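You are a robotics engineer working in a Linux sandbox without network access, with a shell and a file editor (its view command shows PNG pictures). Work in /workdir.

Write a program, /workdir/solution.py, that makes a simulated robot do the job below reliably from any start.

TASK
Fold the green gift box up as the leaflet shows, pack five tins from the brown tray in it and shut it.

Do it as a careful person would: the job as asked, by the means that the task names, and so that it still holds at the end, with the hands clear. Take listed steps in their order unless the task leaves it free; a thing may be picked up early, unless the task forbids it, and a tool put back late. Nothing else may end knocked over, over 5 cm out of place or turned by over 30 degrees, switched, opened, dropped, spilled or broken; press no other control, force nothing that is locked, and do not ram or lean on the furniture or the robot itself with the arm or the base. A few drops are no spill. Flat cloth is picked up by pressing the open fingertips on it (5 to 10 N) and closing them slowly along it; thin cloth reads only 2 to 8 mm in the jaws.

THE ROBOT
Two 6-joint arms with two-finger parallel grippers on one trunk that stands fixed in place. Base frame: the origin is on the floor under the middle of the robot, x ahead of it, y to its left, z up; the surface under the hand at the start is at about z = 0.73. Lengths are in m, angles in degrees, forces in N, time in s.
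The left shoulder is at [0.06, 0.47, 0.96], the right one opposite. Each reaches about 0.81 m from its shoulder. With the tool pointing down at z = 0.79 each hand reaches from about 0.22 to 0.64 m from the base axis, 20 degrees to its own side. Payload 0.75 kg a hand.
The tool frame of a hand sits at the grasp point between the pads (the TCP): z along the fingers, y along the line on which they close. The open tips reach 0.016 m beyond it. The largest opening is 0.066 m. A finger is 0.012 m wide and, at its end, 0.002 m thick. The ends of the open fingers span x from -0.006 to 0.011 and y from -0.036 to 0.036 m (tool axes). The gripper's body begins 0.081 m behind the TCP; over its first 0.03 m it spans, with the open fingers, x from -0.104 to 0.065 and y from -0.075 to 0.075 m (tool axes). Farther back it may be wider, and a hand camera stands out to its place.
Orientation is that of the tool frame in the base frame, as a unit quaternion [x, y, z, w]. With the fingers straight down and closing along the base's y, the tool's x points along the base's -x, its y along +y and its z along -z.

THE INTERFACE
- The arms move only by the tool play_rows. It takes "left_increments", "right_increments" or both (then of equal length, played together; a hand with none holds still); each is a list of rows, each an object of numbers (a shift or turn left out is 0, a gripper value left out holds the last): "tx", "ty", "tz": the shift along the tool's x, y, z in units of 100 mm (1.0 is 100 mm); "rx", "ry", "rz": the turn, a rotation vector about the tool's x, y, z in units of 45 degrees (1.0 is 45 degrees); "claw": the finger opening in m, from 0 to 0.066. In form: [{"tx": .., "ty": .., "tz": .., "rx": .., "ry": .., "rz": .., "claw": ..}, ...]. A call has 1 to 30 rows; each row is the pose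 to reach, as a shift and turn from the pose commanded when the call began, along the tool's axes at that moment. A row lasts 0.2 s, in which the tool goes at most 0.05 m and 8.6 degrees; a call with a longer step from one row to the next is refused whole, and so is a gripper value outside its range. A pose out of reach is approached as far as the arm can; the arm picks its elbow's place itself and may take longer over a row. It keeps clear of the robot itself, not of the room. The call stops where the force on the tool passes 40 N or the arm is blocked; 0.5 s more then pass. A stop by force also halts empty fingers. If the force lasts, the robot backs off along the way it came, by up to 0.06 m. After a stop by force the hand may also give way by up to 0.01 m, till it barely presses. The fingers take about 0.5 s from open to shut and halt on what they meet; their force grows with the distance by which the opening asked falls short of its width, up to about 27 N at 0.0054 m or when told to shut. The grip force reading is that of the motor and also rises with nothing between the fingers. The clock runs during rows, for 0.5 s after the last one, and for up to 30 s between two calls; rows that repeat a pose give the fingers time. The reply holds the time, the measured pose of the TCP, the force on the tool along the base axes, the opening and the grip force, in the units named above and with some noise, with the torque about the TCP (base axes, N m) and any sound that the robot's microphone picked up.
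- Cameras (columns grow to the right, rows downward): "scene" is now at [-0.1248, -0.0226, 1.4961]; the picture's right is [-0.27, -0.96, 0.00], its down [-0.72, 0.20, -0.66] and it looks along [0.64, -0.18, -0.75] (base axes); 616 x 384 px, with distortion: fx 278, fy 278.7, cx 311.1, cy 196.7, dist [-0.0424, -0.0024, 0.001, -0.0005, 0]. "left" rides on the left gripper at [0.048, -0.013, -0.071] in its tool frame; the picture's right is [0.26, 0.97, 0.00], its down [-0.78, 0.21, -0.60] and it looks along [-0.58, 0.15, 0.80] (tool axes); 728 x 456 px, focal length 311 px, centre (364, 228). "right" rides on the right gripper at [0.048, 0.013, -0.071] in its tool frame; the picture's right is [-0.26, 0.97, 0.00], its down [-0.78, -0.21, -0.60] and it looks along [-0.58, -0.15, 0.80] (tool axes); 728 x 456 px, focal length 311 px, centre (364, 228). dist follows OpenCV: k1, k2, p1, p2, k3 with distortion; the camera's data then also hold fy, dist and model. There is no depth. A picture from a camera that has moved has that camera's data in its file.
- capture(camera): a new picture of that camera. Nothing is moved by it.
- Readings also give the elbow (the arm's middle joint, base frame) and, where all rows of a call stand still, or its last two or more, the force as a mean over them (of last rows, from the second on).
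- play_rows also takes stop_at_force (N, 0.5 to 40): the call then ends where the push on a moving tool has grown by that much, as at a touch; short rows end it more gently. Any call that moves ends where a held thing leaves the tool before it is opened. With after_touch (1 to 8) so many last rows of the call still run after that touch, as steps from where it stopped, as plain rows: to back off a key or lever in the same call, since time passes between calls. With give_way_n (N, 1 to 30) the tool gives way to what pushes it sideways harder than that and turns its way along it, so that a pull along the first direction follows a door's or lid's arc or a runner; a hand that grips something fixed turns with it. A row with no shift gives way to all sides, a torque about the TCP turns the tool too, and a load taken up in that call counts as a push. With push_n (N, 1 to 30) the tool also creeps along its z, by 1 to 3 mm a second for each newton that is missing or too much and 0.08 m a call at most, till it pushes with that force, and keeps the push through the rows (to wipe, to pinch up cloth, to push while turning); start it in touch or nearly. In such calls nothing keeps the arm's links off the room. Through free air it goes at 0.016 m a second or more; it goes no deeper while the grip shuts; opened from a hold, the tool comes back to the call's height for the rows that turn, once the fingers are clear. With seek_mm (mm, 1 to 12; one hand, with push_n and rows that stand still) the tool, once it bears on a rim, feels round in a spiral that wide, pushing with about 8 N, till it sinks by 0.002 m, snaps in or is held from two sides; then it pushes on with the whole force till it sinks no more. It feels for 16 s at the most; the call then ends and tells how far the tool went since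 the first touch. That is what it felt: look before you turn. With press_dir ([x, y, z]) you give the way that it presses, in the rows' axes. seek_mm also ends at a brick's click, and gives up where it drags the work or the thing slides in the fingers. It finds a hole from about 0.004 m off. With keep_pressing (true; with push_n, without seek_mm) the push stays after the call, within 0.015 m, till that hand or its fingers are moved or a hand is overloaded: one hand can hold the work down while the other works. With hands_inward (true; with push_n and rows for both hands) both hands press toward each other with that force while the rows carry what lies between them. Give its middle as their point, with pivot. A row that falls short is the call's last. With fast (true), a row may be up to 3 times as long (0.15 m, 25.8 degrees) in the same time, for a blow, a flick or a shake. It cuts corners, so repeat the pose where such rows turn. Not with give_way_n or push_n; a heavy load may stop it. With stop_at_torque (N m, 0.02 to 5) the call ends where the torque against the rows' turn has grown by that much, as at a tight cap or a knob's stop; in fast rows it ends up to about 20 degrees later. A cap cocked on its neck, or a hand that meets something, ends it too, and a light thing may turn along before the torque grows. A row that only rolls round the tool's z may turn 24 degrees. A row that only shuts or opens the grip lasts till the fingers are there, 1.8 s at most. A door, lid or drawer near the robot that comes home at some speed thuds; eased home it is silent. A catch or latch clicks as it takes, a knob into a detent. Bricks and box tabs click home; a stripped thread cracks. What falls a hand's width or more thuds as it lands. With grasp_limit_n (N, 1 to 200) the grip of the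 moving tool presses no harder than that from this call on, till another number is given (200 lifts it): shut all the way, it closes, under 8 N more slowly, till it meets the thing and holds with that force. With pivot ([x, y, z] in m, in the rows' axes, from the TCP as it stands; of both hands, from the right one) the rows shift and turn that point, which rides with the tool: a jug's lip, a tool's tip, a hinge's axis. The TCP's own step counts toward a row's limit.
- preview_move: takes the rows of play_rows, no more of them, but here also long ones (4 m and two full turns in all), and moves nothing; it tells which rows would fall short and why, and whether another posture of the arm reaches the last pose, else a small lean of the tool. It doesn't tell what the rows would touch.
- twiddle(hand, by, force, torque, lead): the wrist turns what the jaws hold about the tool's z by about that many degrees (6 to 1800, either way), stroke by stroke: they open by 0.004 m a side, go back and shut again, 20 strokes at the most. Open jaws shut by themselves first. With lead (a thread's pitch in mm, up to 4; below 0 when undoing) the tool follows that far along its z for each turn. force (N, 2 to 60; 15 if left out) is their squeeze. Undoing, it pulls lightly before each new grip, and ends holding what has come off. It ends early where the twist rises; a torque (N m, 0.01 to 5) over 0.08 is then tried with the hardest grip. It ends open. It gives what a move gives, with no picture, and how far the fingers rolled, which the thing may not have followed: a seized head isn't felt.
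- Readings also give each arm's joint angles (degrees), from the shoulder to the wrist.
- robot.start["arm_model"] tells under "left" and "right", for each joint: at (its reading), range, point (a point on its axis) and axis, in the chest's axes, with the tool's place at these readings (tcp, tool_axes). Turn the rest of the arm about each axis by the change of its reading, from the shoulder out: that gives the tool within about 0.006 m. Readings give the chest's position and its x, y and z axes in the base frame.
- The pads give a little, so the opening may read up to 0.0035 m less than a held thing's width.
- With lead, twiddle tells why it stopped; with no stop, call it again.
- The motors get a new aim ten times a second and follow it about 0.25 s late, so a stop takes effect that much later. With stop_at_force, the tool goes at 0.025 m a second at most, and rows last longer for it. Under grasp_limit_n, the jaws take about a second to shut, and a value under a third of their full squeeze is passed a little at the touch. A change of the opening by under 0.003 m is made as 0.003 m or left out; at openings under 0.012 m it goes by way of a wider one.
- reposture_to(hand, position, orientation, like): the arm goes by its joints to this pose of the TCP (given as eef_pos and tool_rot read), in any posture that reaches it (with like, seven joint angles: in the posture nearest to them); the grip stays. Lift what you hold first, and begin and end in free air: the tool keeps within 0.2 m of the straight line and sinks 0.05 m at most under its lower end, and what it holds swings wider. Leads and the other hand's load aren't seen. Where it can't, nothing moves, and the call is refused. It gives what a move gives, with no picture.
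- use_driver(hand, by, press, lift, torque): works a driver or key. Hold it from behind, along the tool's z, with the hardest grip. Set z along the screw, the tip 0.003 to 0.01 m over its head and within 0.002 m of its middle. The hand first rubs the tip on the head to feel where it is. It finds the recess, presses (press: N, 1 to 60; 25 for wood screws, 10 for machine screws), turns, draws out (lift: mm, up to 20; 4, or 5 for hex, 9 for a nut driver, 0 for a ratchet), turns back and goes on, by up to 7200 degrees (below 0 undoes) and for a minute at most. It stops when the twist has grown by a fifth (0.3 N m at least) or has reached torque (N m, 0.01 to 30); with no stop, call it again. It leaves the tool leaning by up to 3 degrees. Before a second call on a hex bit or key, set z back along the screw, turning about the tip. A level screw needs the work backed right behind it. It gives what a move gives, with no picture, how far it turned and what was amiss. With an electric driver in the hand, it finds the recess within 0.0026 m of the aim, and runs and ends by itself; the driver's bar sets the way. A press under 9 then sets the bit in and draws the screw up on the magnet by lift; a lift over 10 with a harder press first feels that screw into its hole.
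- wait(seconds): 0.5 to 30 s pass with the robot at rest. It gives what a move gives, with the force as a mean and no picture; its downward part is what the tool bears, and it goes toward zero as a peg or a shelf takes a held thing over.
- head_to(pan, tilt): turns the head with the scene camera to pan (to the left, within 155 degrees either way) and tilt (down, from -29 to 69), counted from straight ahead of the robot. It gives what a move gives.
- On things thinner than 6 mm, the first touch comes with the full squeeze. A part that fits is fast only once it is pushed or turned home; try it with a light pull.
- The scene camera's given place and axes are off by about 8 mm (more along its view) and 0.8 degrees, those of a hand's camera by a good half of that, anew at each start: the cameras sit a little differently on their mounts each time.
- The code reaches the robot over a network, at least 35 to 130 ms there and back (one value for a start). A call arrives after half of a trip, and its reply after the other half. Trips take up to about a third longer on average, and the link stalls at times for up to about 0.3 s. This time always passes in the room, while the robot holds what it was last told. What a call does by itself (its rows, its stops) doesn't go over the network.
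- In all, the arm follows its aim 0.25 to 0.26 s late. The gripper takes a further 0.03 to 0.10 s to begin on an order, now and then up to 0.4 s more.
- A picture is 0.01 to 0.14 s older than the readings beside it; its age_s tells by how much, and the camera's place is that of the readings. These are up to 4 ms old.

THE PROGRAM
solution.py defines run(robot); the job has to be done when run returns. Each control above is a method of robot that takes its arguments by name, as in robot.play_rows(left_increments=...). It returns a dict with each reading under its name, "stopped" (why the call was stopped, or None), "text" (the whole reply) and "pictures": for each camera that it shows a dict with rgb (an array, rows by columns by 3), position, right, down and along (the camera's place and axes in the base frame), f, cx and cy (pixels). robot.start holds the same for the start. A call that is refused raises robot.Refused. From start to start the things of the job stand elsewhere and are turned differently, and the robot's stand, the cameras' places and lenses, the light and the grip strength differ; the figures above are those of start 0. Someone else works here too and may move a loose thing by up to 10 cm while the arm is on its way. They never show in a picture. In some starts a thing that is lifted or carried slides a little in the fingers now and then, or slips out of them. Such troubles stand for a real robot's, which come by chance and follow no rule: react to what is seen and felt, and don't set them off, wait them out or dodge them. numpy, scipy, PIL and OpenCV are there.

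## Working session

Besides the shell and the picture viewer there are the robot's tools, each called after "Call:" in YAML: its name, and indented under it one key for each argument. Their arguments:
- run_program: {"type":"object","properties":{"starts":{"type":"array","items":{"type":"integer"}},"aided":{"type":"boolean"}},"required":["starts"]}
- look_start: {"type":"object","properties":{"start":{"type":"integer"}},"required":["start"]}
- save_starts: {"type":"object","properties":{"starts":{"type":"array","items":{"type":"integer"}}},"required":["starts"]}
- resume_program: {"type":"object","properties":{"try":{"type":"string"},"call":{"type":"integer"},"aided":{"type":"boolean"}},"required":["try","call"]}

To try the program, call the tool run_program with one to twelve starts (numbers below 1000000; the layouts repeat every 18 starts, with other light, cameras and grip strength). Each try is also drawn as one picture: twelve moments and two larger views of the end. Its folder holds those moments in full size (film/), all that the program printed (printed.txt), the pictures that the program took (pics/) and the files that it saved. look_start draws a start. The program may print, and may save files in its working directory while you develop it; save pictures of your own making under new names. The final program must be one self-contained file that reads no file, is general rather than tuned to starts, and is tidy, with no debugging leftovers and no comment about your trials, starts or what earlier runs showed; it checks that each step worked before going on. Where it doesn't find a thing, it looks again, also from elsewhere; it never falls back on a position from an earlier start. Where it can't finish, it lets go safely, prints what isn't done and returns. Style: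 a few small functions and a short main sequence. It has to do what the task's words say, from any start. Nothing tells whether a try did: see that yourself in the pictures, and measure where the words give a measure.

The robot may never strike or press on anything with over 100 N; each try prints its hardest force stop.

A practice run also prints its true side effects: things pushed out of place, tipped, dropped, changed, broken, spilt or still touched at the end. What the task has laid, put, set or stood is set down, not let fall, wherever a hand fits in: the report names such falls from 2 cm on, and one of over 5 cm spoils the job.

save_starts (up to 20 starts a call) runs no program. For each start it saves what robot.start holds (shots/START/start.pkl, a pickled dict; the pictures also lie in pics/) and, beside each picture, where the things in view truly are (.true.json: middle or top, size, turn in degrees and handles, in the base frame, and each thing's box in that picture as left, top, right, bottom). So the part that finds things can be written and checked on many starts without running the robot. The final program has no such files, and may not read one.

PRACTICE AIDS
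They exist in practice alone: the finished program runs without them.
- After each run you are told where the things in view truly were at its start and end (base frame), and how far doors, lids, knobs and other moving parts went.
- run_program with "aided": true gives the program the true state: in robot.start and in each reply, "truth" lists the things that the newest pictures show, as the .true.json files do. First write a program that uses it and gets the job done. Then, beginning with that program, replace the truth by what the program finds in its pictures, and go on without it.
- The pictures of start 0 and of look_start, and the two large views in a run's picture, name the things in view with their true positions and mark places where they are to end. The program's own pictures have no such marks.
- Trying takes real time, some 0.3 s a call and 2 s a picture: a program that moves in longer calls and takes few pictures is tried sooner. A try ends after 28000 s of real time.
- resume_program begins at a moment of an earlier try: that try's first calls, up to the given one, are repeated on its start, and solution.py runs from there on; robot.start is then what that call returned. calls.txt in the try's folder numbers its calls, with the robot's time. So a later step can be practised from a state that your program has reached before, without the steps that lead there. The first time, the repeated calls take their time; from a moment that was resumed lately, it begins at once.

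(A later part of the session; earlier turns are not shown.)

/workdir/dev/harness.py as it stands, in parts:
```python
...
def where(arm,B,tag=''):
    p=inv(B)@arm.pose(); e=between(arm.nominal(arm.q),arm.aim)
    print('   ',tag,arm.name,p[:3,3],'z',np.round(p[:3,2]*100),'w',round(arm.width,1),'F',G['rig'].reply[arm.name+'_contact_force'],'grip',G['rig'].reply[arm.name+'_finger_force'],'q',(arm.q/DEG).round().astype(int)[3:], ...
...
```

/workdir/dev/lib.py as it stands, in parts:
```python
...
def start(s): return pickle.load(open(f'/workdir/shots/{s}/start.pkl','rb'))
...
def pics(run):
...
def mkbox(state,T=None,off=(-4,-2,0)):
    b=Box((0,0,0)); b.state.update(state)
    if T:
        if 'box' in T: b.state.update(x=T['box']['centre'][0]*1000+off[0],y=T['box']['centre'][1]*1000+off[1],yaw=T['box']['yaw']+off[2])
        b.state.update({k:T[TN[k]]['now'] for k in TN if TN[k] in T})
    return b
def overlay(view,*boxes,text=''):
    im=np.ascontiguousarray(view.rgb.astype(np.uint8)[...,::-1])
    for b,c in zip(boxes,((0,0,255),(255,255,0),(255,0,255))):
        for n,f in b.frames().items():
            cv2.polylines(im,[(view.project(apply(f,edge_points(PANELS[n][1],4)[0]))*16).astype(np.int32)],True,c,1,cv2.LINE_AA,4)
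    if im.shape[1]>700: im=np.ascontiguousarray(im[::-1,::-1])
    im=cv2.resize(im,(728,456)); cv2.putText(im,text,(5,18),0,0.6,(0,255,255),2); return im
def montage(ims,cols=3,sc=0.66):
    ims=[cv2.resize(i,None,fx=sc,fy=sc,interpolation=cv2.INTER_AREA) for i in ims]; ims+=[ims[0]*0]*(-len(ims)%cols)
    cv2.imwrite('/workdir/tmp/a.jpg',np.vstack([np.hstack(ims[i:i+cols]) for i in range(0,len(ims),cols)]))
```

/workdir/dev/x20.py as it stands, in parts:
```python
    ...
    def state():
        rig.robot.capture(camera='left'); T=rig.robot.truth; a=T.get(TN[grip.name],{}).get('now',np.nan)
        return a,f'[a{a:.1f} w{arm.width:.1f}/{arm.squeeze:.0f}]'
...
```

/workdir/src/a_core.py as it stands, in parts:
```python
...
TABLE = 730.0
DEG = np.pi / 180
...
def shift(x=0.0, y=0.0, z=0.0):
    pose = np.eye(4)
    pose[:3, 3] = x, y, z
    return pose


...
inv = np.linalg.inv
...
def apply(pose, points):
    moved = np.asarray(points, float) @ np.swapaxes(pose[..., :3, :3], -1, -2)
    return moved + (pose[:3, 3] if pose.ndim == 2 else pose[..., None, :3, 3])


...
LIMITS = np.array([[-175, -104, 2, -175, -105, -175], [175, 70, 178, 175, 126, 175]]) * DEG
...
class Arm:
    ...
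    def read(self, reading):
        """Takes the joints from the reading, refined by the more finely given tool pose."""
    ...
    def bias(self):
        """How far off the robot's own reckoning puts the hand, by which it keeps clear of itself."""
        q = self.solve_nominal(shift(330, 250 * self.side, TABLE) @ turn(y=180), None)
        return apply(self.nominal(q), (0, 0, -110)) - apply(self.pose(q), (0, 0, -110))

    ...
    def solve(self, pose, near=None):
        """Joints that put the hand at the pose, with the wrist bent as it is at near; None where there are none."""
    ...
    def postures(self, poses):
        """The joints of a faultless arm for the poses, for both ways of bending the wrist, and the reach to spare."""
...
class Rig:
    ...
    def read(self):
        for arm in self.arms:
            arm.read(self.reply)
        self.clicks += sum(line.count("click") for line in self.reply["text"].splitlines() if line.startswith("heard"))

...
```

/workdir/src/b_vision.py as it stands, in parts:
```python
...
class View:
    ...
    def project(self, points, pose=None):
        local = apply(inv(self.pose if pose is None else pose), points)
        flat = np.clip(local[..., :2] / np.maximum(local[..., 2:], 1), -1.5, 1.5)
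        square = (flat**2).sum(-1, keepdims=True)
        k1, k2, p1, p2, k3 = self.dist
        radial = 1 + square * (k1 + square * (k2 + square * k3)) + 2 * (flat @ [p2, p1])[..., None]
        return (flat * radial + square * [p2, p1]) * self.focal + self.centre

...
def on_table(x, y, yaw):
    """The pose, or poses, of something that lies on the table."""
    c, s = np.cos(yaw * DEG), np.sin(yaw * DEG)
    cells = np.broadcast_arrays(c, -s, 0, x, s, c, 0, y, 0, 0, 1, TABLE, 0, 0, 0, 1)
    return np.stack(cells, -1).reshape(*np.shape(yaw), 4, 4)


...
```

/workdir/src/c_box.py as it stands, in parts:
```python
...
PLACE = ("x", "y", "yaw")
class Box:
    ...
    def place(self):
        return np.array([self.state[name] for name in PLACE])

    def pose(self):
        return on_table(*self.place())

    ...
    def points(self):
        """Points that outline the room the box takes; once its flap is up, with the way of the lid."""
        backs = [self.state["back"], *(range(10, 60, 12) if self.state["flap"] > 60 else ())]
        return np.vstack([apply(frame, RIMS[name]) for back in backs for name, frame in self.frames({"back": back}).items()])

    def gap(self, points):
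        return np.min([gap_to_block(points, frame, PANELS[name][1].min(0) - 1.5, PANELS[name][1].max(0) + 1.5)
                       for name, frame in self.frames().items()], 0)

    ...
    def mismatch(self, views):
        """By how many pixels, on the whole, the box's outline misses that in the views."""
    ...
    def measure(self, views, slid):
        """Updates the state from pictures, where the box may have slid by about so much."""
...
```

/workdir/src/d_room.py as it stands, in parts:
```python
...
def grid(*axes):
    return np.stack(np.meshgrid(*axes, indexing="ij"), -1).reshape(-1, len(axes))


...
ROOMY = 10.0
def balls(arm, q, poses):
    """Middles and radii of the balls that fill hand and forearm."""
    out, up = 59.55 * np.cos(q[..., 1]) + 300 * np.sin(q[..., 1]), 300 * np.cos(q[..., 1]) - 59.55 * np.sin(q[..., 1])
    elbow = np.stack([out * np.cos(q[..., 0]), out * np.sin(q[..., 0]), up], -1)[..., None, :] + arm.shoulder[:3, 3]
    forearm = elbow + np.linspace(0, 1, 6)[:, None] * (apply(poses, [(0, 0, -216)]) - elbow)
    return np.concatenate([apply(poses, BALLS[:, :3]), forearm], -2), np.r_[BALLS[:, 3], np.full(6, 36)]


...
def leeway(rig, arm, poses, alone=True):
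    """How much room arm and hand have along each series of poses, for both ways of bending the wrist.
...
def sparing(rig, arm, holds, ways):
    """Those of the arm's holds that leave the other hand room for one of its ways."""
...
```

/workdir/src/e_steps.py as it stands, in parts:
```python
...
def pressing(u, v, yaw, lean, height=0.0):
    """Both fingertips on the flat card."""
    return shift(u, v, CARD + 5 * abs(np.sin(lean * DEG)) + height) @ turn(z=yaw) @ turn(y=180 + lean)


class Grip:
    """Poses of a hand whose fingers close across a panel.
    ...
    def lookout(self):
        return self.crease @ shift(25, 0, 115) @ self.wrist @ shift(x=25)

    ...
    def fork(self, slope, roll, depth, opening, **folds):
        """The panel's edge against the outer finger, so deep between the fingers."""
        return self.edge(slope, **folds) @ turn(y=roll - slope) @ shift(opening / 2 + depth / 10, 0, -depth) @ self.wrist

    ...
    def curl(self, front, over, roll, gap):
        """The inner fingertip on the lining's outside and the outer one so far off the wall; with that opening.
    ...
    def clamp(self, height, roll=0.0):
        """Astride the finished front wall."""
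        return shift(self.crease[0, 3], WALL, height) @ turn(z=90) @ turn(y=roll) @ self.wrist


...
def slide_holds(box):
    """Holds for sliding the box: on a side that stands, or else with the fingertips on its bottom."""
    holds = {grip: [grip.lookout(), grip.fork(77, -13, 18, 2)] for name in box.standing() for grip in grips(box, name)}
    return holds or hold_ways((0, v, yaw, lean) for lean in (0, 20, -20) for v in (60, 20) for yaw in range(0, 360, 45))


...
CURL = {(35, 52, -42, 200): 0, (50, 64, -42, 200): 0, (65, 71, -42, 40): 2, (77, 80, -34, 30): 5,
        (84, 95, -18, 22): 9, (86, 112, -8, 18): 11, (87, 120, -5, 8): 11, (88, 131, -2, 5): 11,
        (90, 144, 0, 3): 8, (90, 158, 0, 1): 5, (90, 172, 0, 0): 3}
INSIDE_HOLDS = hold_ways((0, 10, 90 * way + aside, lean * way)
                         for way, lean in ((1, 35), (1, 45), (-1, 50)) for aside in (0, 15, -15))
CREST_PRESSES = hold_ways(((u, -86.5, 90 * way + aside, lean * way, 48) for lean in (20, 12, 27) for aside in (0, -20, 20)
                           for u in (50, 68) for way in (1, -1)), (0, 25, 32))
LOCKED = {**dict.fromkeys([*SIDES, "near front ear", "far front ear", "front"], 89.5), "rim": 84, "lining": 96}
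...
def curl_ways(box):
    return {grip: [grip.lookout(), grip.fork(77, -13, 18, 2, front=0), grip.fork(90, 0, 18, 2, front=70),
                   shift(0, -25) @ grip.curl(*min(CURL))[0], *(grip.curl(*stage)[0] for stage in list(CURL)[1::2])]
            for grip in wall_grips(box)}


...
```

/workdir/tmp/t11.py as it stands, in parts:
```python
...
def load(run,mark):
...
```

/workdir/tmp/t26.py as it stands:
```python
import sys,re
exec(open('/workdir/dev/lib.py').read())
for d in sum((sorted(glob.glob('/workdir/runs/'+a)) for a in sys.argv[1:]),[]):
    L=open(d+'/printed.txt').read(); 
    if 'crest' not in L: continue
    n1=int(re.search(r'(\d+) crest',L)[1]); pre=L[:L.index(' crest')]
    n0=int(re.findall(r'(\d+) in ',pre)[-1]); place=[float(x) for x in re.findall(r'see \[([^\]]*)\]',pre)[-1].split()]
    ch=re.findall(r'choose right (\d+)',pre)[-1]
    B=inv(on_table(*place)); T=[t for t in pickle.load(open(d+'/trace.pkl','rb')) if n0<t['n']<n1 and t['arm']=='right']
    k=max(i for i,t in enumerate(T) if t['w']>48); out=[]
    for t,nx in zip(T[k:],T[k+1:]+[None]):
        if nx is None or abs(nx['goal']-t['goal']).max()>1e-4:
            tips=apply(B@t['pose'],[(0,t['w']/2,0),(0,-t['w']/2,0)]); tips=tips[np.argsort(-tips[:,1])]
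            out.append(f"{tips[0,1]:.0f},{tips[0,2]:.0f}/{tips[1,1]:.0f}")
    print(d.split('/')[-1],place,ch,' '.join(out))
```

View /workdir/tmp/a.jpg

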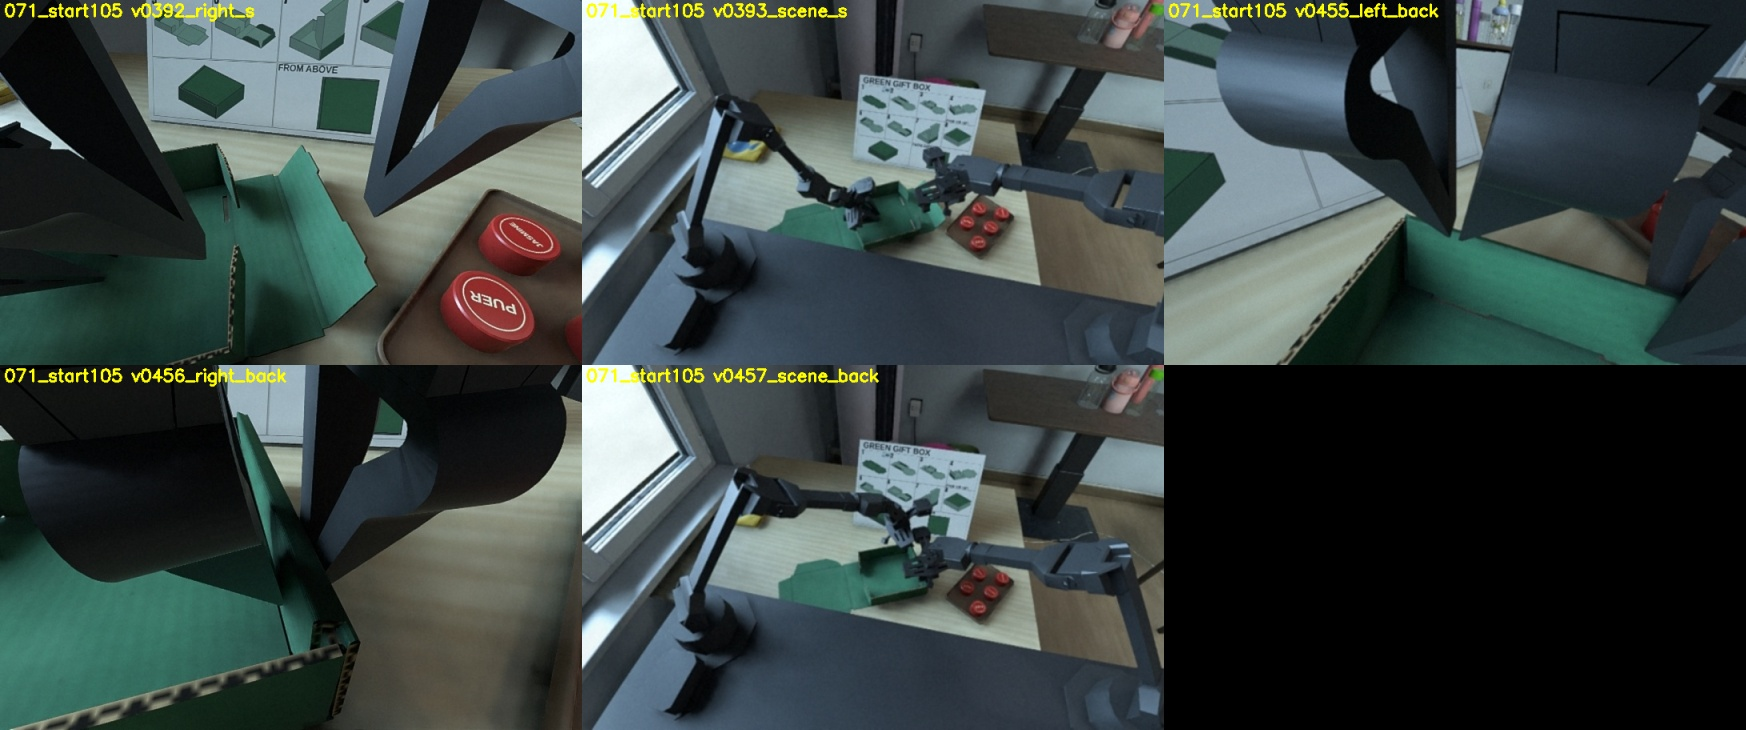

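```bash
cd /workdir && cat > tmp/t31.py <<'E'
exec(open('/workdir/tmp/t11.py').read().split("if __name__")[0])
P=pics('071_start105'); ims=[]
for n in (455,456,457):
    p=P[n]; v=p['load'](); b=mkbox({**p['state'],**LOCKED,'rim':61,'lining':118}); b0=mkbox(b.state)
    b.locked=LOCKED; b.measure([v],6)
    print(n,b0.place(),b.place(),b.mismatch([v]),[ (inv(b.pose())@a)[:3,3] for a,w in p['arms']])
    ims.append(overlay(v,b0,b))
montage(ims,3,0.8)
B=inv(on_table(349,90,30))
for t in pickle.load(open('runs/071_start105/trace.pkl','rb')):
    if 426<=t['n']<=442: print(t['n'],t['arm'],(B@t['pose'])[:3,3],(B@t['pose'])[:3,2]*100,t['F'],round(t['w'],1))
E
python3 tmp/t31.py; grep -h crest runs/07[01]*/printed.txt runs/068*/printed.txt | cut -c1-60 | head -40
```

```text
455 [364.7  63.5  29.6] [381.9  67.5  25.9] 0.7428571428571429 [array([ 52.6, -66.3,  74.1]), array([-48. , -86.9,  19.3])]
456 [364.7  63.5  29.6] [374.8  64.   25.5] 2.447058823529412 [array([ 61. , -65.8,  74.1]), array([-39.4, -87.2,  19.3])]
457 [364.7  63.5  29.6] [379.2  69.1  25.9] 1.6774193548387097 [array([ 54.4, -68.8,  74.1]), array([-46.1, -89.6,  19.3])]
426 left [ 5.5  6.1 76.6] [-18.4 -73.1 -65.7] [5.5, -4.5, -7.6] 19.7
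427 left [175.9  37.9 202.6] [ 17.5 -86.6 -46.9] [3.1, 0.3, -5.0] 3.4
429 left [254.9  -0.6 232.5] [ 28.1 -60.  -74.9] [1.0, 0.0, -6.3] 3.4
430 left [ 65.8 -62.2  81.6] [ -0.7 -44.9 -89.3] [-1.3, 1.1, 3.6] 3.4
431 left [  68.3 -104.    64.3] [ -0.2 -45.5 -89.1] [0.2, 0.0, 5.0] 3.4
432 left [  67.5 -102.7   61.9] [ -0.7 -44.3 -89.6] [-9.2, 10.5, 0.5] 3.4
433 left [  68.  -106.1   65.1] [ -0.4 -45.5 -89.1] [0.2, 0.9, -6.8] 3.4
434 left [ 64.4 -97.9  42.5] [ -1.5 -42.8 -90.3] [0.5, 0.2, 3.4] 3.4
435 left [ 64.2 -98.2  74.1] [ -1.6 -43.2 -90.2] [1.0, 0.0, -6.2] 3.4
436 left [  67.2 -107.6   63.9] [ -0.3 -45.1 -89.3] [-1.0, 1.7, 2.5] 3.4
437 left [  66.7 -109.8   64.5] [ -0.7 -45.2 -89.2] [-6.2, 6.3, 1.9] 3.4
438 left [  64.5 -102.    42.2] [ -1.5 -42.4 -90.6] [-1.0, -0.2, 4.2] 3.4
439 left [  64.7 -101.1   74.4] [ -1.4 -42.3 -90.6] [2.0, -0.3, -7.3] 3.4
440 left [  67.3 -109.5   65. ] [ -0.4 -45.3 -89.1] [0.1, -0.2, 3.2] 3.4
441 left [  65.5 -102.    42.4] [ -1.  -42.6 -90.5] [1.4, -1.5, 3.6] 3.4
442 left [  64.7 -102.4   74.5] [ -1.4 -42.6 -90.5] [1.6, -1.2, -6.2] 3.4
.  370 crest  [66, -83, 53, 0, 3, 1] w 2.4 g 0.1 F [-8  7 17
.  357 crest  [66, -81, 51, -1, 5, -2] w 2.1 g 0.1 F [-3  3 
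.  363 crest  [67, -87, 54, 0, 3, 1] w 1.8 g 0.1 F [-3  4 16
.  434 crest  [63, -79, 42, -3, 7, -11] w 3.4 g 0.1 F [0 0 3
.  438 crest  [63, -82, 42, -3, 8, -11] w 3.4 g 0.1 F [-1  0
.  441 crest  [64, -76, 42, -2, 8, -11] w 3.4 g 0.0 F [ 1 -2
.  447 crest  [62, -83, 40, -4, 9, -13] w 3.4 g 0.1 F [ 1 -1
.  453 crest  [64, -77, 40, -3, 10, -13] w 3.4 g 0.1 F [-2  
.  352 crest  [64, -81, 51, -2, 5, -2] w 3.4 g 0.1 F [-2  3 
.  358 crest  [65, -86, 54, -1, 3, 1] w 3.1 g 0.0 F [-2  3 1
.  361 crest  [67, -83, 55, -1, 3, 2] w 1.8 g 0.1 F [-6  6 1
.  394 crest  [67, -82, 52, 0, 4, -1] w 2.2 g 0.1 F [-1  2 1
.  418 crest  [67, -86, 56, 0, 3, 3] w 2.5 g 0.3 F [-8  9 16
.  366 crest  [65, -84, 55, -1, 2, 1] w 2.8 g 0.1 F [-6  6 1
.  341 crest  [66, -84, 55, -1, 2, 2] w 3.1 g 0.0 F [-1  3 1
.  363 crest  [65, -86, 53, -1, 3, 1] w 3.5 g 0.1 F [ 0  1 1
.  407 crest  [64, -82, 52, -3, 4, -1] w 1.5 g 0.1 F [-6  7 
.  454 crest  [66, -83, 56, -1, 3, 3] w 3.1 g 0.0 F [ 0  1 1
.  377 crest  [66, -82, 53, -1, 5, 0] w 1.9 g 0.1 F [-4  5 1
.  392 crest  [66, -83, 48, -1, 6, -6] w 2.6 g 0.0 F [-6  5 
.  398 crest  [69, -82, 56, 2, 1, 2] w 2.6 g 0.0 F [-2  2 13
.  338 crest  [67, -82, 55, 0, 4, 3] w 2.3 g 0.1 F [-2  3 18
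.  353 crest  [66, -82, 54, -1, 4, 1] w 2.9 g 0.0 F [-2  2 1
.  327 crest  [65, -84, 56, -2, 2, 3] w 3.0 g 0.0 F [-3  4 1
.  366 crest  [64, -82, 53, -3, 4, 0] w 2.7 g 0.1 F [-2  3 1
.  413 crest  [66, -82, 53, -1, 4, 1] w 3.2 g 0.0 F [-4  5 1
.  428 crest  [68, -89, 59, 2, 0, 6] w 4.1 g 0.3 F [-4  6 20
.  341 crest  [66, -83, 54, 0, 3, 1] w 3.1 g 0.0 F [-4  3 17
.  356 crest  [70, -88, 58, 3, 1, 6] w 3.9 g 0.6 F [-2  4 20
.  371 crest  [72, -83, 60, 6, 0, 8] w 3.7 g 0.0 F [ 0  4 21
.  386 crest  [69, -95, 67, 3, -3, 14] w 4.1 g 1.4 F [-3  6 
.  398 crest  [67, -86, 57, 1, 0, 4] w 3.2 g 0.0 F [-2  4 18
.  521 crest  [67, -83, 55, 0, 4, 2] w 2.6 g 0.1 F [-5  5 17
.  332 crest  [64, -78, 44, -2, 7, -9] w 2.9 g 0.1 F [ 2 -2 
.  338 crest  [67, -91, 60, 0, -2, 7] w 2.5 g 0.0 F [ 2  0 1
.  375 crest  [66, -83, 53, 0, 3, 1] w 3.4 g 0.0 F [-4  4 14
.  325 crest  [65, -81, 54, -2, 5, 0] w 2.0 g 0.2 F [-9  8 1
.  341 crest  [66, -88, 57, 0, 1, 4] w 2.6 g 0.6 F [-4  4 17
.  356 crest  [65, -83, 54, -2, 0, 1] w 2.5 g 0.0 F [ 4 -4 1
.  453 crest  [66, -83, 54, -1, 3, 1] w 2.0 g 0.2 F [-8  8 2
```

View /workdir/tmp/a.jpg

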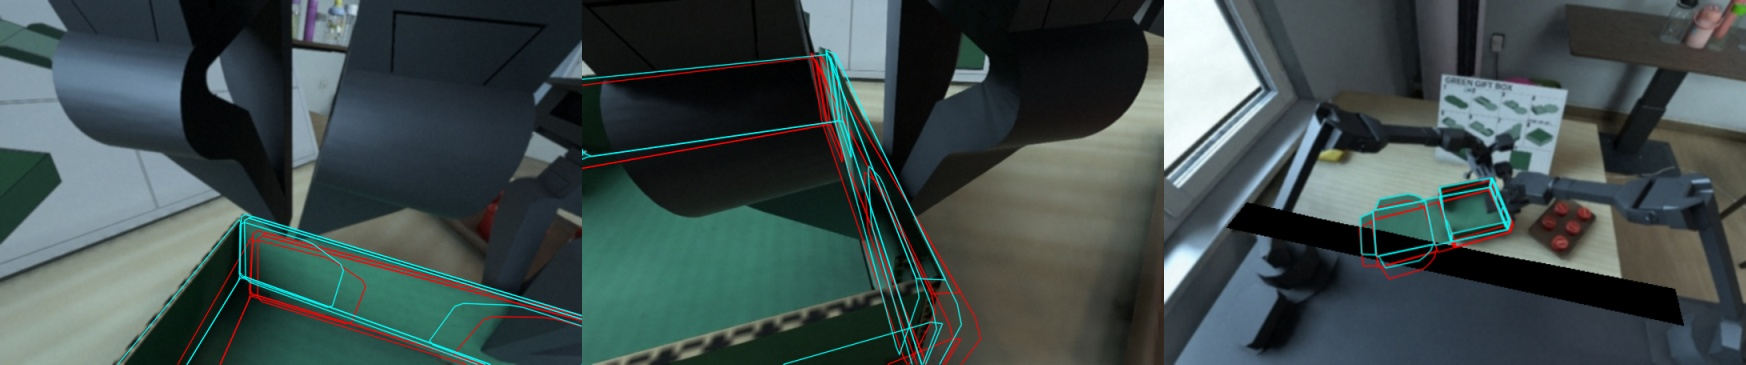

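```bash
cd /workdir && cp -r src old/src10 && cat > tmp/t32.py <<'E'
exec(open('/workdir/tmp/t11.py').read().split("if __name__")[0])
for run,place in (('071_start113',(328,176,-23)),('071_start117',(315,211,17))):
    rig=load(run,'ears'); B=rig.box; L,R=rig.arms; B.state.update(zip(PLACE,place),lining=37)
    print(run,'tray',rig.room.tray[:2,3],'leaflet',rig.room.leaflet[:2,3],R.bias(),L.bias())
    ways=curl_ways(B); poses=B.pose()@np.array(list(ways.values()))
    print(' curl alone',leeway(rig,R,poses)[0].max(0).round())
    print(' per pose',np.array([leeway(rig,R,poses[:,[i,i]])[0].max(0) for i in range(poses.shape[1])]).T.round())
    print(' spared',[list(ways).index(g) for g in sparing(rig,R,ways,CREST_PRESSES)])
    print(' holds',list(sparing(rig,L,INSIDE_HOLDS,ways)))
    for h in INSIDE_HOLDS:
        r,q=leeway(rig,L,B.pose()@np.array([INSIDE_HOLDS[h]])); q=L.solve(B.pose()@pressing(*h),q[r.argmax(),0])
        if q is None: continue
        L.q=q; L.width=20
        print('  ',h,r.max().round(),leeway(rig,R,poses,False)[0].max(0).round())
E
python3 tmp/t32.py; cat tmp/ed.py
```

```text
071_start113 tray [405.1 -60.3] leaflet [598.4 237.7] [ 4.5 -7.8  3.3] [3.2 3.6 0.6]
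 curl alone [-24. -40. -41. -39. -38.]
 per pose [[  4.   7.  -3. -24.  -9.   6.  -3. -18. -23.]
 [  3.  -8.  -7. -40. -23.  -5.  -6. -23. -27.]
 [ -2. -18.  -7. -41. -29. -10.  -7. -25. -29.]
 [ -5. -29. -10. -39. -34. -16. -12. -29. -33.]
 [  0. -24. -10. -35. -38. -20. -11. -29. -34.]]
 spared [0]
 holds [(0, 10, 90, 35), (0, 10, 105, 35), (0, 10, 75, 35), (0, 10, 90, 45), (0, 10, 105, 45), (0, 10, 75, 45), (0, 10, -90, -50), (0, 10, -75, -50), (0, 10, -105, -50)]
   (0, 10, 90, 35) 24.0 [-24. -40. -41. -39. -38.]
   (0, 10, 105, 35) 21.0 [-24. -40. -41. -39. -38.]
   (0, 10, 75, 35) 20.0 [-24. -40. -41. -39. -38.]
   (0, 10, 90, 45) 18.0 [-24. -40. -41. -39. -38.]
   (0, 10, 105, 45) 18.0 [-24. -40. -41. -39. -38.]
   (0, 10, 75, 45) 16.0 [-24. -40. -41. -39. -38.]
   (0, 10, -90, -50) 18.0 [-24. -40. -41. -39. -38.]
   (0, 10, -75, -50) 21.0 [-24. -40. -41. -39. -38.]
   (0, 10, -105, -50) 14.0 [-24. -40. -41. -39. -38.]
071_start117 tray [ 360.  -105.2] leaflet [538.6 311.9] [12.3  2.9 -0.1] [13.4  2.8  0.3]
 curl alone [-43. -47. -12.  -8. -79.]
 per pose [[-38.   5. -27.  15.  12.   6. -19. -40. -43.]
 [ -8.  11.  -3.  13.  11.  12.  -4. -12. -16.]
 [ 10.  12.   0.  12.  10.  13.  -1. -11. -12.]
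 [ 12.  13.   4.   4.  -1.   1.   2.  -6.  -8.]
 [  6.  13.   4.   4.  -1.   0.  -1.  -8. -10.]]
 spared [3]
 holds [(0, 10, 90, 35), (0, 10, 105, 35), (0, 10, 75, 35), (0, 10, 90, 45), (0, 10, 105, 45), (0, 10, 75, 45), (0, 10, -90, -50), (0, 10, -75, -50), (0, 10, -105, -50)]
   (0, 10, 90, 35) 10.0 [-43. -47. -12.  -8. -79.]
   (0, 10, 105, 35) -1.0 [-43. -47. -12.  -8. -79.]
   (0, 10, 75, 35) 17.0 [-43. -47. -12.  -8. -79.]
   (0, 10, 90, 45) 18.0 [-43. -47. -12.  -8. -79.]
   (0, 10, 105, 45) 6.0 [-43. -47. -12.  -8. -79.]
   (0, 10, 75, 45) 18.0 [-43. -47. -12.  -8. -79.]
   (0, 10, -90, -50) 19.0 [-43. -47. -12.  -8. -79.]
   (0, 10, -75, -50) 14.0 [-43. -47. -12.  -8. -79.]
   (0, 10, -105, -50) 23.0 [-43. -47. -12.  -8. -79.]
def sub(f,a,b):
    f=f if '/' in f else __import__('glob').glob(f'/workdir/src/{f}_*.py')[0]
    s=open(f).read(); assert s.count(a)==1,(f,a,s.count(a)); open(f,'w').write(s.replace(a,b))
def fn(name,new):
    "replace a top-level function"
    import glob,re
    for f in glob.glob('/workdir/src/*.py'):
        s=open(f).read(); m=re.search(r'^def '+name+r'\(.*?(?=\n\n\n|\n*\Z)',s,re.S|re.M)
        if m: open(f,'w').write(s[:m.start()]+new.strip('\n')+s[m.end():]); return
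    raise KeyError(name)
```

```bash
cd /workdir && cat > tmp/t33.py <<'E'
exec(open('/workdir/tmp/t11.py').read().split("if __name__")[0])
import time
for run,place in (('071_start113',(323,285,-3)),('071_start117',(326,261,1))):
    rig=load(run,'ears'); B=rig.box; L,R=rig.arms; B.state.update(zip(PLACE,place),lining=37)
    tasks=[(R,curl_ways(B)),(L,INSIDE_HOLDS),(L,CREST_PRESSES)]
    def rooms_at(places, arm, ways): return leeway(rig, arm, on_table(*places.T)[:, None, None] @ np.array(list(ways.values())))[0]
    places=grid(np.arange(290,480,12.),np.arange(40,360,12.),np.arange(-45,91,7.5))
    outline=apply(inv(B.pose()),B.points()); t=time.time()
    clear=rig.room.gap(apply(on_table(*places.T),outline),L.bias()).min(1)
    places,clear=places[clear>0],clear[clear>0]
    r=np.concatenate([rooms_at(p,*tasks[0]).max((0,2)) for p in np.array_split(places,20)])
    k=r>-8; places,clear,r=places[k],clear[k],r[k]
    r2=[rooms_at(places,*t).max((0,2)) for t in tasks[1:]]
    H=slide_holds(B); to=np.max([np.minimum(rooms_at(B.place()[None],a,H),rooms_at(places,a,H)) for a in rig.arms],(0,1,3))
    A=np.c_[places,r,*r2,clear,to,apply(on_table(*places.T),outline)[...,0].min(1)]; m=A[:,3:7].min(1)
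    print(run,len(A),time.time()-t)
    for yaw in np.unique(places[:,2]):
        i=np.where(places[:,2]==yaw)[0]; print(A[i[m[i].argmax()]].round(),(m[i]>0).sum())
E
python3 tmp/t33.py; grep -h SLIDE runs/0{69,70}_start{5,23}/printed.txt 2>/dev/null
```

```text
071_start113 5 2.173377513885498
[290. 220.  22.  -7.  18.  28.   3.  26.  65.] 0
[290. 220.  30.  -6.  10.  26.   4.  25.  38.] 0
[290. 220.  38.  -5.   5.  24.   2.  25.  15.] 0
[290. 220.  45.  -6.  -1.  22.   2.  25.  -7.] 0
071_start117 25 1.6156227588653564
[290. 196.  15.  -5.  23.  28.   4.  26.  95.] 0
[302. 196.  22.  -1.  22.  28.   0.  25.  77.] 0
[290. 208.  30.  -2.  16.  26.   7.  25.  38.] 0
[290. 220.  38.  -5.  11.  24.   6.  25.  15.] 0
[290. 196.  45.   1.   5.  23.   1.  25.  -7.] 1
[290. 184.  52.  -0.  -2.  23.   8.  24. -31.] 0
```

```bash
cd /workdir; for d in runs/0[67]*_start{5,23}; do echo $d; grep -hE 'SLIDE|MARK|choose right [0-9]+  room' $d/printed.txt | awk '/MARK ears/,/MARK front/' | cut -c1-100; done; cat > tmp/t34.py <<'E'
import sys
exec(open('/workdir/tmp/t11.py').read().split("if __name__")[0])
ims=[]
for run in sys.argv[1:]:
    rig=load(run,'ready'); P=pics(run); n=min(k for k,p in P.items() if 'scene_s' in p['name']); v=P[n]['load']()
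    print(run,'tray',rig.room.tray[:2,3],np.degrees(np.arctan2(*rig.room.tray[1::-1,0])).round(),'leaflet',rig.room.leaflet[:2,3],np.degrees(np.arctan2(*rig.room.leaflet[1::-1,0])).round(),[(t['name'],t.get('centre'),t.get('yaw')) for t in P[n]['truth'] if 'box' not in t['name'] and t['name']!='tin'])
    im=np.ascontiguousarray(v.rgb.astype(np.uint8)[...,::-1])
    G_=grid(np.arange(150,800,6.),np.arange(-400,800,6.),[TABLE+5.]); g=rig.room.gap(G_)
    for x,y in v.project(G_[abs(g)<3]): cv2.circle(im,(int(x),int(y)),1,(255,0,255),-1)
    ims.append(im)
montage(ims,len(ims) if len(ims)<4 else 3,1.0)
E
python3 tmp/t34.py 071_start113 068_start5 071_start117
```

```text
runs/060_start5
MARK ears call 259 t 485.6
SLIDE [364.2 256.2  -8.7] -> [315. 182.  30.]
. choose right 0  room 2.0 [-17.  51.  47.]
MARK front call 389 t 682.9
runs/067_start5
runs/068_start5
MARK ears call 272 t 485.6
SLIDE [327.8 253.6  -1.8] -> [315.  182.   27.5]
. choose right 0  room 2.0 [-19.  52.  52.]
MARK front call 395 t 682.3
runs/067_start23
071_start113 tray [405.1 -60.3] -29.0 leaflet [598.4 237.7] -5.0 []
068_start5 tray [409.6 -75.7] -30.0 leaflet [605.3 216.8] -6.0 []
071_start117 tray [ 360.  -105.2] -22.0 leaflet [538.6 311.9] -18.0 [('yellow t-shirt', [0.533, 0.785, 0.741], None)]
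```

View /workdir/tmp/a.jpg

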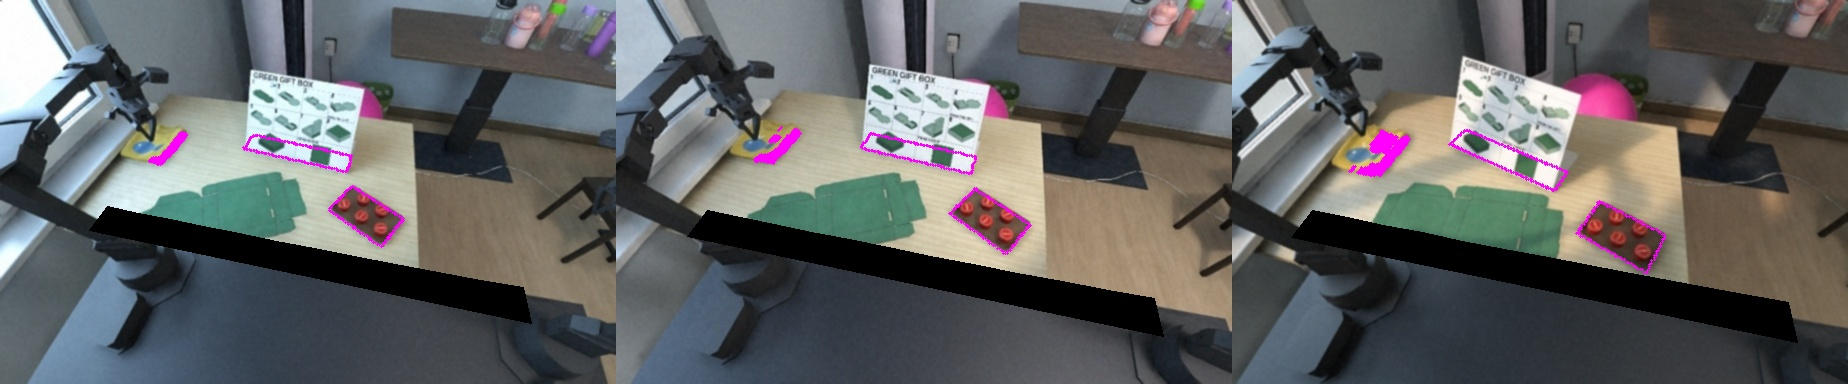

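```bash
cd /workdir && cat > tmp/t35.py <<'E'
exec(open('/workdir/tmp/t11.py').read().split("if __name__")[0])
def parts(rig,arm,poses):
    q, slack = arm.postures(poses); q=np.unwrap(q,axis=-2)
    middles, radii = balls(arm, q[0], poses)
    gap = np.minimum(rig.room.gap(middles, arm.bias()), middles[..., 2] - TABLE + ROOMY); gap[...,0]=np.inf; gap-=radii
    limit = np.minimum(q - LIMITS[0], LIMITS[1] - q).min(-1) / DEG - 12
    i=np.unravel_index(gap.argmin(),gap.shape)
    return f'reach {slack.min()-5:4.0f}@{slack.argmin()} gap {gap.min():4.0f}@{i[0]} ball{i[1]} lim {limit.min(-1).round()} q5 {(q[0,:,4]/DEG).min():.0f}'
if __name__=='__main__':
  rig=load('071_start113','ears'); B=rig.box; L,R=rig.arms
  for place in ((315,215,28),(330,230,15),(350,230,30)):
    B.state.update(zip(PLACE,place),lining=37); print(place,rig.room.gap(B.points(),L.bias()).min())
    for way in product((22,12,0,-12,-22),(90,-90),(35,)):
        grip=Grip(B,'lining',*way)
        P=[grip.lookout(), grip.fork(77, -13, 18, 2, front=0), grip.fork(90, 0, 18, 2, front=70), shift(0, -25) @ grip.curl(*min(CURL))[0], *(grip.curl(*stage)[0] for stage in list(CURL)[1::2])]
        print('  ',way,grip.clamp(17)[:3,3],-grip.clamp(17)[:3,2],parts(rig,R,B.pose()@np.array(P)))
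E
python3 tmp/t35.py
```

```text
(315, 215, 28) -2.9137864002776723
   (22, 90, 35) [-35.  -88.2  18.9] [ 0.4 -0.   0.9] reach -121@0 gap   34@1 ball1 lim [-16. -16.] q5 90
   (22, -90, 35) [-35.  -88.2  18.9] [ 0.4 -0.   0.9] reach -123@8 gap   32@3 ball2 lim [-16. -16.] q5 90
   (12, 90, 35) [-35.  -88.2  18. ] [ 0.2 -0.   1. ] reach  -93@0 gap   36@1 ball1 lim [-20. -13.] q5 76
   (12, -90, 35) [-35.  -88.2  18. ] [ 0.2 -0.   1. ] reach  -94@8 gap   36@1 ball1 lim [-13. -19.] q5 78
   (0, 90, 35) [-35.  -88.2  17. ] [ 0. -0.  1.] reach  -58@0 gap   36@1 ball1 lim [-29. -17.] q5 56
   (0, -90, 35) [-35.  -88.2  17. ] [-0.  0.  1.] reach  -58@8 gap   36@1 ball1 lim [-12. -67.] q5 57
   (-12, 90, 35) [-35.  -88.2  18. ] [-0.2  0.   1. ] reach  -21@0 gap   27@8 ball8 lim [-40. -78.] q5 38
   (-12, -90, 35) [-35.  -88.2  18. ] [-0.2  0.   1. ] reach  -23@8 gap   36@1 ball1 lim [-12. -77.] q5 39
   (-22, 90, 35) [-35.  -88.2  18.9] [-0.4  0.   0.9] reach    8@8 gap    8@8 ball8 lim [-57. -97.] q5 22
   (-22, -90, 35) [-35.  -88.2  18.9] [-0.4  0.   0.9] reach    4@8 gap   34@1 ball1 lim [ -8. -95.] q5 23
(330, 230, 15) -2.9137864002776723
   (22, 90, 35) [-35.  -88.2  18.9] [ 0.4 -0.   0.9] reach -118@8 gap   34@1 ball1 lim [-14. -13.] q5 73
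   (22, -90, 35) [-35.  -88.2  18.9] [ 0.4 -0.   0.9] reach -122@8 gap   32@3 ball2 lim [-14. -14.] q5 74
   (12, 90, 35) [-35.  -88.2  18. ] [ 0.2 -0.   1. ] reach  -94@8 gap   36@1 ball1 lim [-19. -12.] q5 58
   (12, -90, 35) [-35.  -88.2  18. ] [ 0.2 -0.   1. ] reach  -98@8 gap   36@1 ball1 lim [-13. -19.] q5 59
   (0, 90, 35) [-35.  -88.2  17. ] [ 0. -0.  1.] reach  -66@8 gap   36@1 ball1 lim [-26. -17.] q5 41
   (0, -90, 35) [-35.  -88.2  17. ] [-0.  0.  1.] reach  -70@8 gap   36@1 ball1 lim [-12. -75.] q5 41
   (-12, 90, 35) [-35.  -88.2  18. ] [-0.2  0.   1. ] reach  -39@8 gap   13@8 ball8 lim [-40. -91.] q5 23
   (-12, -90, 35) [-35.  -88.2  18. ] [-0.2  0.   1. ] reach  -43@8 gap   38@3 ball2 lim [-12. -89.] q5 24
   (-22, 90, 35) [-35.  -88.2  18.9] [-0.4  0.   0.9] reach  -20@8 gap   -8@8 ball8 lim [ -73. -127.] q5 9
   (-22, -90, 35) [-35.  -88.2  18.9] [-0.4  0.   0.9] reach  -23@8 gap   35@3 ball2 lim [ -13. -123.] q5 10
(350, 230, 30) -2.9137864002776723
   (22, 90, 35) [-35.  -88.2  18.9] [ 0.4 -0.   0.9] reach -157@0 gap   34@1 ball1 lim [-16. -16.] q5 93
   (22, -90, 35) [-35.  -88.2  18.9] [ 0.4 -0.   0.9] reach -157@8 gap   32@3 ball2 lim [-16. -16.] q5 92
   (12, 90, 35) [-35.  -88.2  18. ] [ 0.2 -0.   1. ] reach -128@0 gap   36@1 ball1 lim [-15. -15.] q5 83
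   (12, -90, 35) [-35.  -88.2  18. ] [ 0.2 -0.   1. ] reach -126@8 gap   36@1 ball1 lim [-15. -15.] q5 83
   (0, 90, 35) [-35.  -88.2  17. ] [ 0. -0.  1.] reach  -91@0 gap   36@1 ball1 lim [-22. -17.] q5 67
   (0, -90, 35) [-35.  -88.2  17. ] [-0.  0.  1.] reach  -88@8 gap   36@1 ball1 lim [-12. -62.] q5 69
   (-12, 90, 35) [-35.  -88.2  18. ] [-0.2  0.   1. ] reach  -53@0 gap   36@1 ball1 lim [-32. -70.] q5 46
   (-12, -90, 35) [-35.  -88.2  18. ] [-0.2  0.   1. ] reach  -51@8 gap   36@1 ball1 lim [-12. -69.] q5 47
   (-22, 90, 35) [-35.  -88.2  18.9] [-0.4  0.   0.9] reach  -21@0 gap   32@3 ball3 lim [-45. -83.] q5 30
   (-22, -90, 35) [-35.  -88.2  18.9] [-0.4  0.   0.9] reach  -22@8 gap   34@1 ball1 lim [-13. -82.] q5 31
```

```bash
cd /workdir && cat > tmp/t36.py <<'E'
exec(open('/workdir/tmp/t35.py').read().split("if __name__==")[0]) if 0 else None
exec(open('/workdir/tmp/t11.py').read().split("if __name__")[0])
rig=load('071_start113','ears'); B=rig.box; L,R=rig.arms
B.state.update(zip(PLACE,(315,215,28)),lining=37); print(B.state, B.pose())
for way in ((-22,90,35),(-22,-90,35),(0,90,35)):
    grip=Grip(B,'lining',*way)
    P=[grip.lookout(), grip.fork(77, -13, 18, 2, front=0), grip.fork(90, 0, 18, 2, front=70), shift(0, -25) @ grip.curl(*min(CURL))[0], *(grip.curl(*stage)[0] for stage in list(CURL)[1::2])]
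    q,s=R.postures(B.pose()@np.array(P)); print(way); print(np.c_[q[0]/DEG,s,np.array(P)[:,:3,3]].round())
E
python3 tmp/t36.py
```

```text
{'x': 315, 'y': 215, 'yaw': 28, 'bottom': 0.0, 'front': 0.0, 'rim': 0.0, 'lining': 37, 'back': 0.0, 'lid': 0.0, 'flap': 0.0, 'far side': np.float64(80.79851718760256), 'near side': np.float64(78.19118287879552), 'far front ear': np.float64(83.19214506440254), 'near front ear': np.float64(83.55880456936545), 'far back ear': np.float64(83.81135457375575), 'near back ear': np.float64(84.17270050191532), 'far wing': 0.0, 'near wing': 0.0} [[  0.9  -0.5   0.  315. ]
 [  0.5   0.9   0.  215. ]
 [  0.    0.    1.  730. ]
 [  0.    0.    0.    1. ]]
(-22, 90, 35)
[[  67.   55.   40.  -15.   68. -138.   14.  -12. -124.  128.]
 [  62.   48.   75.   -4.   32. -141.   85.  -35. -154.   32.]
 [  69.   54.   50.  -17.   60. -133.   28.  -35. -110.   86.]
 [  48.   42.   93.   80.   27.  140.  142.  -35. -192.   50.]
 [  54.   44.   87.   73.   24.  152.  122.  -35. -140.   58.]
 [  61.   47.   77.   38.   22. -171.   91.  -35.  -98.   57.]
 [  69.   57.   52.  -11.   49. -132.   33.  -35.  -86.   47.]
 [  71.   63.   42.  -16.   58. -130.   16.  -35.  -81.   38.]
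 [  71.   65.   40.  -17.   60. -130.   13.  -35.  -83.   26.]]
(-22, -90, 35)
[[  69.   47.   60.  -17.   58.   48.   47.  -58. -124.  109.]
 [  61.   48.   73.   -3.   33.   38.   81.  -35. -154.   32.]
 [  69.   55.   47.  -16.   62.   47.   24.  -35. -110.   86.]
 [  48.   43.   92.   78.   28.  -38.  137.  -35. -192.   50.]
 [  54.   45.   86.   71.   25.  -26.  118.  -35. -140.   58.]
 [  60.   48.   75.   37.   23.    9.   87.  -35.  -98.   57.]
 [  69.   58.   50.  -11.   51.   47.   29.  -35.  -86.   47.]
 [  70.   64.   39.  -15.   60.   49.   12.  -35.  -81.   38.]
 [  71.   66.   37.  -17.   62.   49.    9.  -35.  -83.   26.]]
(0, 90, 35)
[[  62.   62.   27.    0.   91. -146.  -53.  -10. -124.  116.]
 [  57.   62.   43.   12.   69. -155.   18.  -35. -154.   31.]
 [  64.   65.   27.    0.   88. -144.  -36.  -35. -110.   85.]
 [  44.   53.   69.   50.   57.  168.   69.  -35. -191.   48.]
 [  50.   55.   62.   48.   56.  176.   53.  -35. -139.   57.]
 [  56.   60.   48.   35.   60. -167.   25.  -35.  -97.   55.]
 [  64.   68.   27.    7.   80. -145.  -30.  -35.  -85.   45.]
 [  66.   69.   27.    2.   83. -142.  -46.  -35.  -81.   36.]
 [  66.   70.   27.   -0.   83. -142.  -48.  -35.  -83.   24.]]
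```

```bash
cd /workdir && python3 tmp/t26.py '05[5-9]*' '06*' '07*' 2>&1 | awk '{print $1,$2,$3,$4,$5}' | awk '$5!=0' ; python3 -c "
import pickle
s=pickle.load(open('shots/0/start.pkl','rb'))
m=s['arm_model']['right']
print([j['range'] for j in m['joints']] if 'joints' in m else m)" | cut -c1-600; cat src/f_lid.py
```

```text
{'at': [50.98, 10.99, 0.0, 83.57, -0.02, 86.25, 50.78], 'range': [[-175.0, 175.0], [-104.0, 70.0], [0.0, 0.0], [2.0, 178.0], [-175.0, 175.0], [-105.0, 126.0], [-175.0, 175.0]], 'point': [[0.06, -0.47, -0.048], [0.06, -0.47, 0.0], [0.06, -0.47, 0.0], [0.1328, -0.3802, 0.2832], [0.2583, -0.2253, 0.2673], [0.3211, -0.1478, 0.2593], [0.3202, -0.149, 0.1546]], 'axis': [[0.0, 0.0, 1.0], [-0.7769, 0.6296, 0.0], [0.0, 0.0, 0.0], [-0.7769, 0.6296, 0.0], [0.6276, 0.7745, -0.0794], [-0.7769, 0.6296, -0.0004], [-0.0085, -0.0111, -0.9999]], 'slides': [False, False, False, False, False, False, False], 'tcp'

# ---------------------------------------------------------------- back wall and lid

BOTTOM_HOLDS = hold_ways((u, -33, -90 * way + aside, lean * way) for aside in (0, -20, 20) for u in (-35, 0)
                         for way, lean in ((1, 18), (-1, 18), (1, 8), (-1, 8)))
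RIM_HOLDS = hold_ways(((u, -87, -90 * way + aside, lean * way, 50) for aside in (0, -15, 15) for lean in (35, 42)
                       for u in (-35, 35, 0) for way in (1, -1)), (0, -10, 90))
AJAR = {"back": (10, 90), "lid": (0, 96)}


def back_ways(box):
    wings = [Grip(box, name, lean * far, yaw, along * far) for name, far in (("far wing", 1), ("near wing", -1))
             for lean in (42, 32) for along in (0, 22) for yaw in (90, -90)]
    return {grip: [grip.lookout(), *(grip.fork(90, 0, 18, 2, back=back) for back in (box.state["back"], 30, 55, 75))]
            for grip in wings}


def raise_back(rig):
    """Lifts the lid by a wing, so that the back wall comes up, while the other hand holds the bottom down."""
    arm = rig.left
    for _ in range(4):
        if rig.box.slope("lid") > 20:
            return
        hold_for(rig, rig.right, BOTTOM_HOLDS, 18, back_ways(rig.box))
        grip = approach(rig, arm, back_ways(rig.box))
        rig.box.loose = {grip.name: (50, 116)}
        take(rig, arm, grip)
        if arm.holds():
            rig.box.loose = {"back": (0, 60), "lid": (-3, 40)}
            follow(rig, arm, [grip.fork(90, 0, 18, 2, back=back) for back in np.linspace(rig.box.state["back"], 75, 7)[1:]])
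            rig.wait(15)
            lead(rig, arm, *[grip.fork(90, 0, 18, 2, back=back) for back in (65, 55, 45)], free=False)
            rig.box.state["back"] = 40
        release(rig, arm, 30)
        rig.move(arm, shift(z=50) @ arm.pose(), claw=66, pace=25)
        let_go(rig, rig.right, 120)
        survey(rig, rig.right)
    raise Failed("the back wall does not come up")


def behind_lid(box, slope, u, yaw, lean):
    """Shut fingers behind the lid's far end: against its corner while it leans back, later with their tips on it."""
    def outside(along):
        return apply(box.frame("lid", {"back": min(slope, 90), "lid": max(slope - 90, 0)}), (u, 141.5 + along, 0))

    tilt, face = abs(lean) * DEG, (90 - abs(lean) + (11 if lean > 0 else 20)) * DEG
    touch = outside(174) - 24 * np.array([0, np.cos(face), np.sin(face)]) if slope * DEG < face else outside(150)
    middle = touch + 5 * np.array([0, np.cos(tilt), -np.sin(tilt)]) * np.clip((180 - abs(lean) - slope) / 20, -1, 1)
    return shift(*middle) @ turn(z=yaw) @ turn(y=180 + lean)


def lid_ways(box):
    slope = box.slope("lid")
    return {way: [shift(0, 25, 60) @ behind_lid(box, slope, *way),
                  *(behind_lid(box, each, *way) for each in np.linspace(slope, 180, 7))]
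            for way in ((u, 90 * way, lean * way) for lean in (22, 32, 12) for u in (30, -30, 55) for way in (1, -1))}


def lower_lid(rig):
    """One hand pushes the lid over. The other holds the front wall down and then tucks the flap in."""
    left, right = rig.arms
    held = hold_for(rig, right, RIM_HOLDS, 14, lid_ways(rig.box))
    way = reach_for(rig, left, lid_ways(rig.box), claw=10)
    slope, frame = rig.box.slope("lid"), rig.box.pose()

    def push(*slopes):
        """Tells whether the lid went along."""
        with attempt():
            rig.move(left, *[frame @ behind_lid(rig.box, each, *way) for each in slopes], free=False)
        tell(rig, left, 'l')
        tell(rig, right, 'lid')
        return left.pose()[2, 3] < (frame @ behind_lid(rig.box, slopes[-1], *way))[2, 3] + 8

    lead(rig, left, shift(0, 25) @ behind_lid(rig.box, slope, *way), claw=10, pace=15)
    push(*np.linspace(slope, 149, 12))
    for depth in (9, 12, 15, 12):
        lead(rig, right, shift(0, -3, 10) @ held, shift(0, -32, 14) @ held, free=False)
        push(156, 162)
        rig.box.state.update(back=90, lid=71)
        rig.box.loose = {"lid": (60, 78)}
        with attempt():
            survey(rig, right)
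        follow(rig, right, [shift(0, depth, 16) @ held] * 3)
        if push(167, 171, 173):
            break
        push(156)
    else:
        raise Failed("the flap does not go in")
    lead(rig, right, shift(0, -20, 22) @ held, shift(0, -40, 100) @ held, free=False, pace=15)
    push(176)
    bear_on(rig, left, inv(rig.box.pose()) @ frame @ behind_lid(rig.box, 180, *way), 16)
    tell(rig, left, 'lid')
    rig.wait(25)
    let_go(rig, left)


def shut_lid(rig):
    """Lowers the lid until, left alone for a while, it is seen to be level from above and from the front."""
    for _ in range(4):
        with attempt():
            lower_lid(rig)
        stand_back(rig)
        rig.wait(20)
        rig.box.state.update(back=89, lid=89)
        rig.box.loose = AJAR
        survey(rig, slid=10)
        rig.box.loose = AJAR
        approach(rig, rig.right, RIM_HOLDS)
        if rig.box.slope("lid") > 177:
            return park(rig, rig.right)
    raise Failed("the lid does not stay shut")
```

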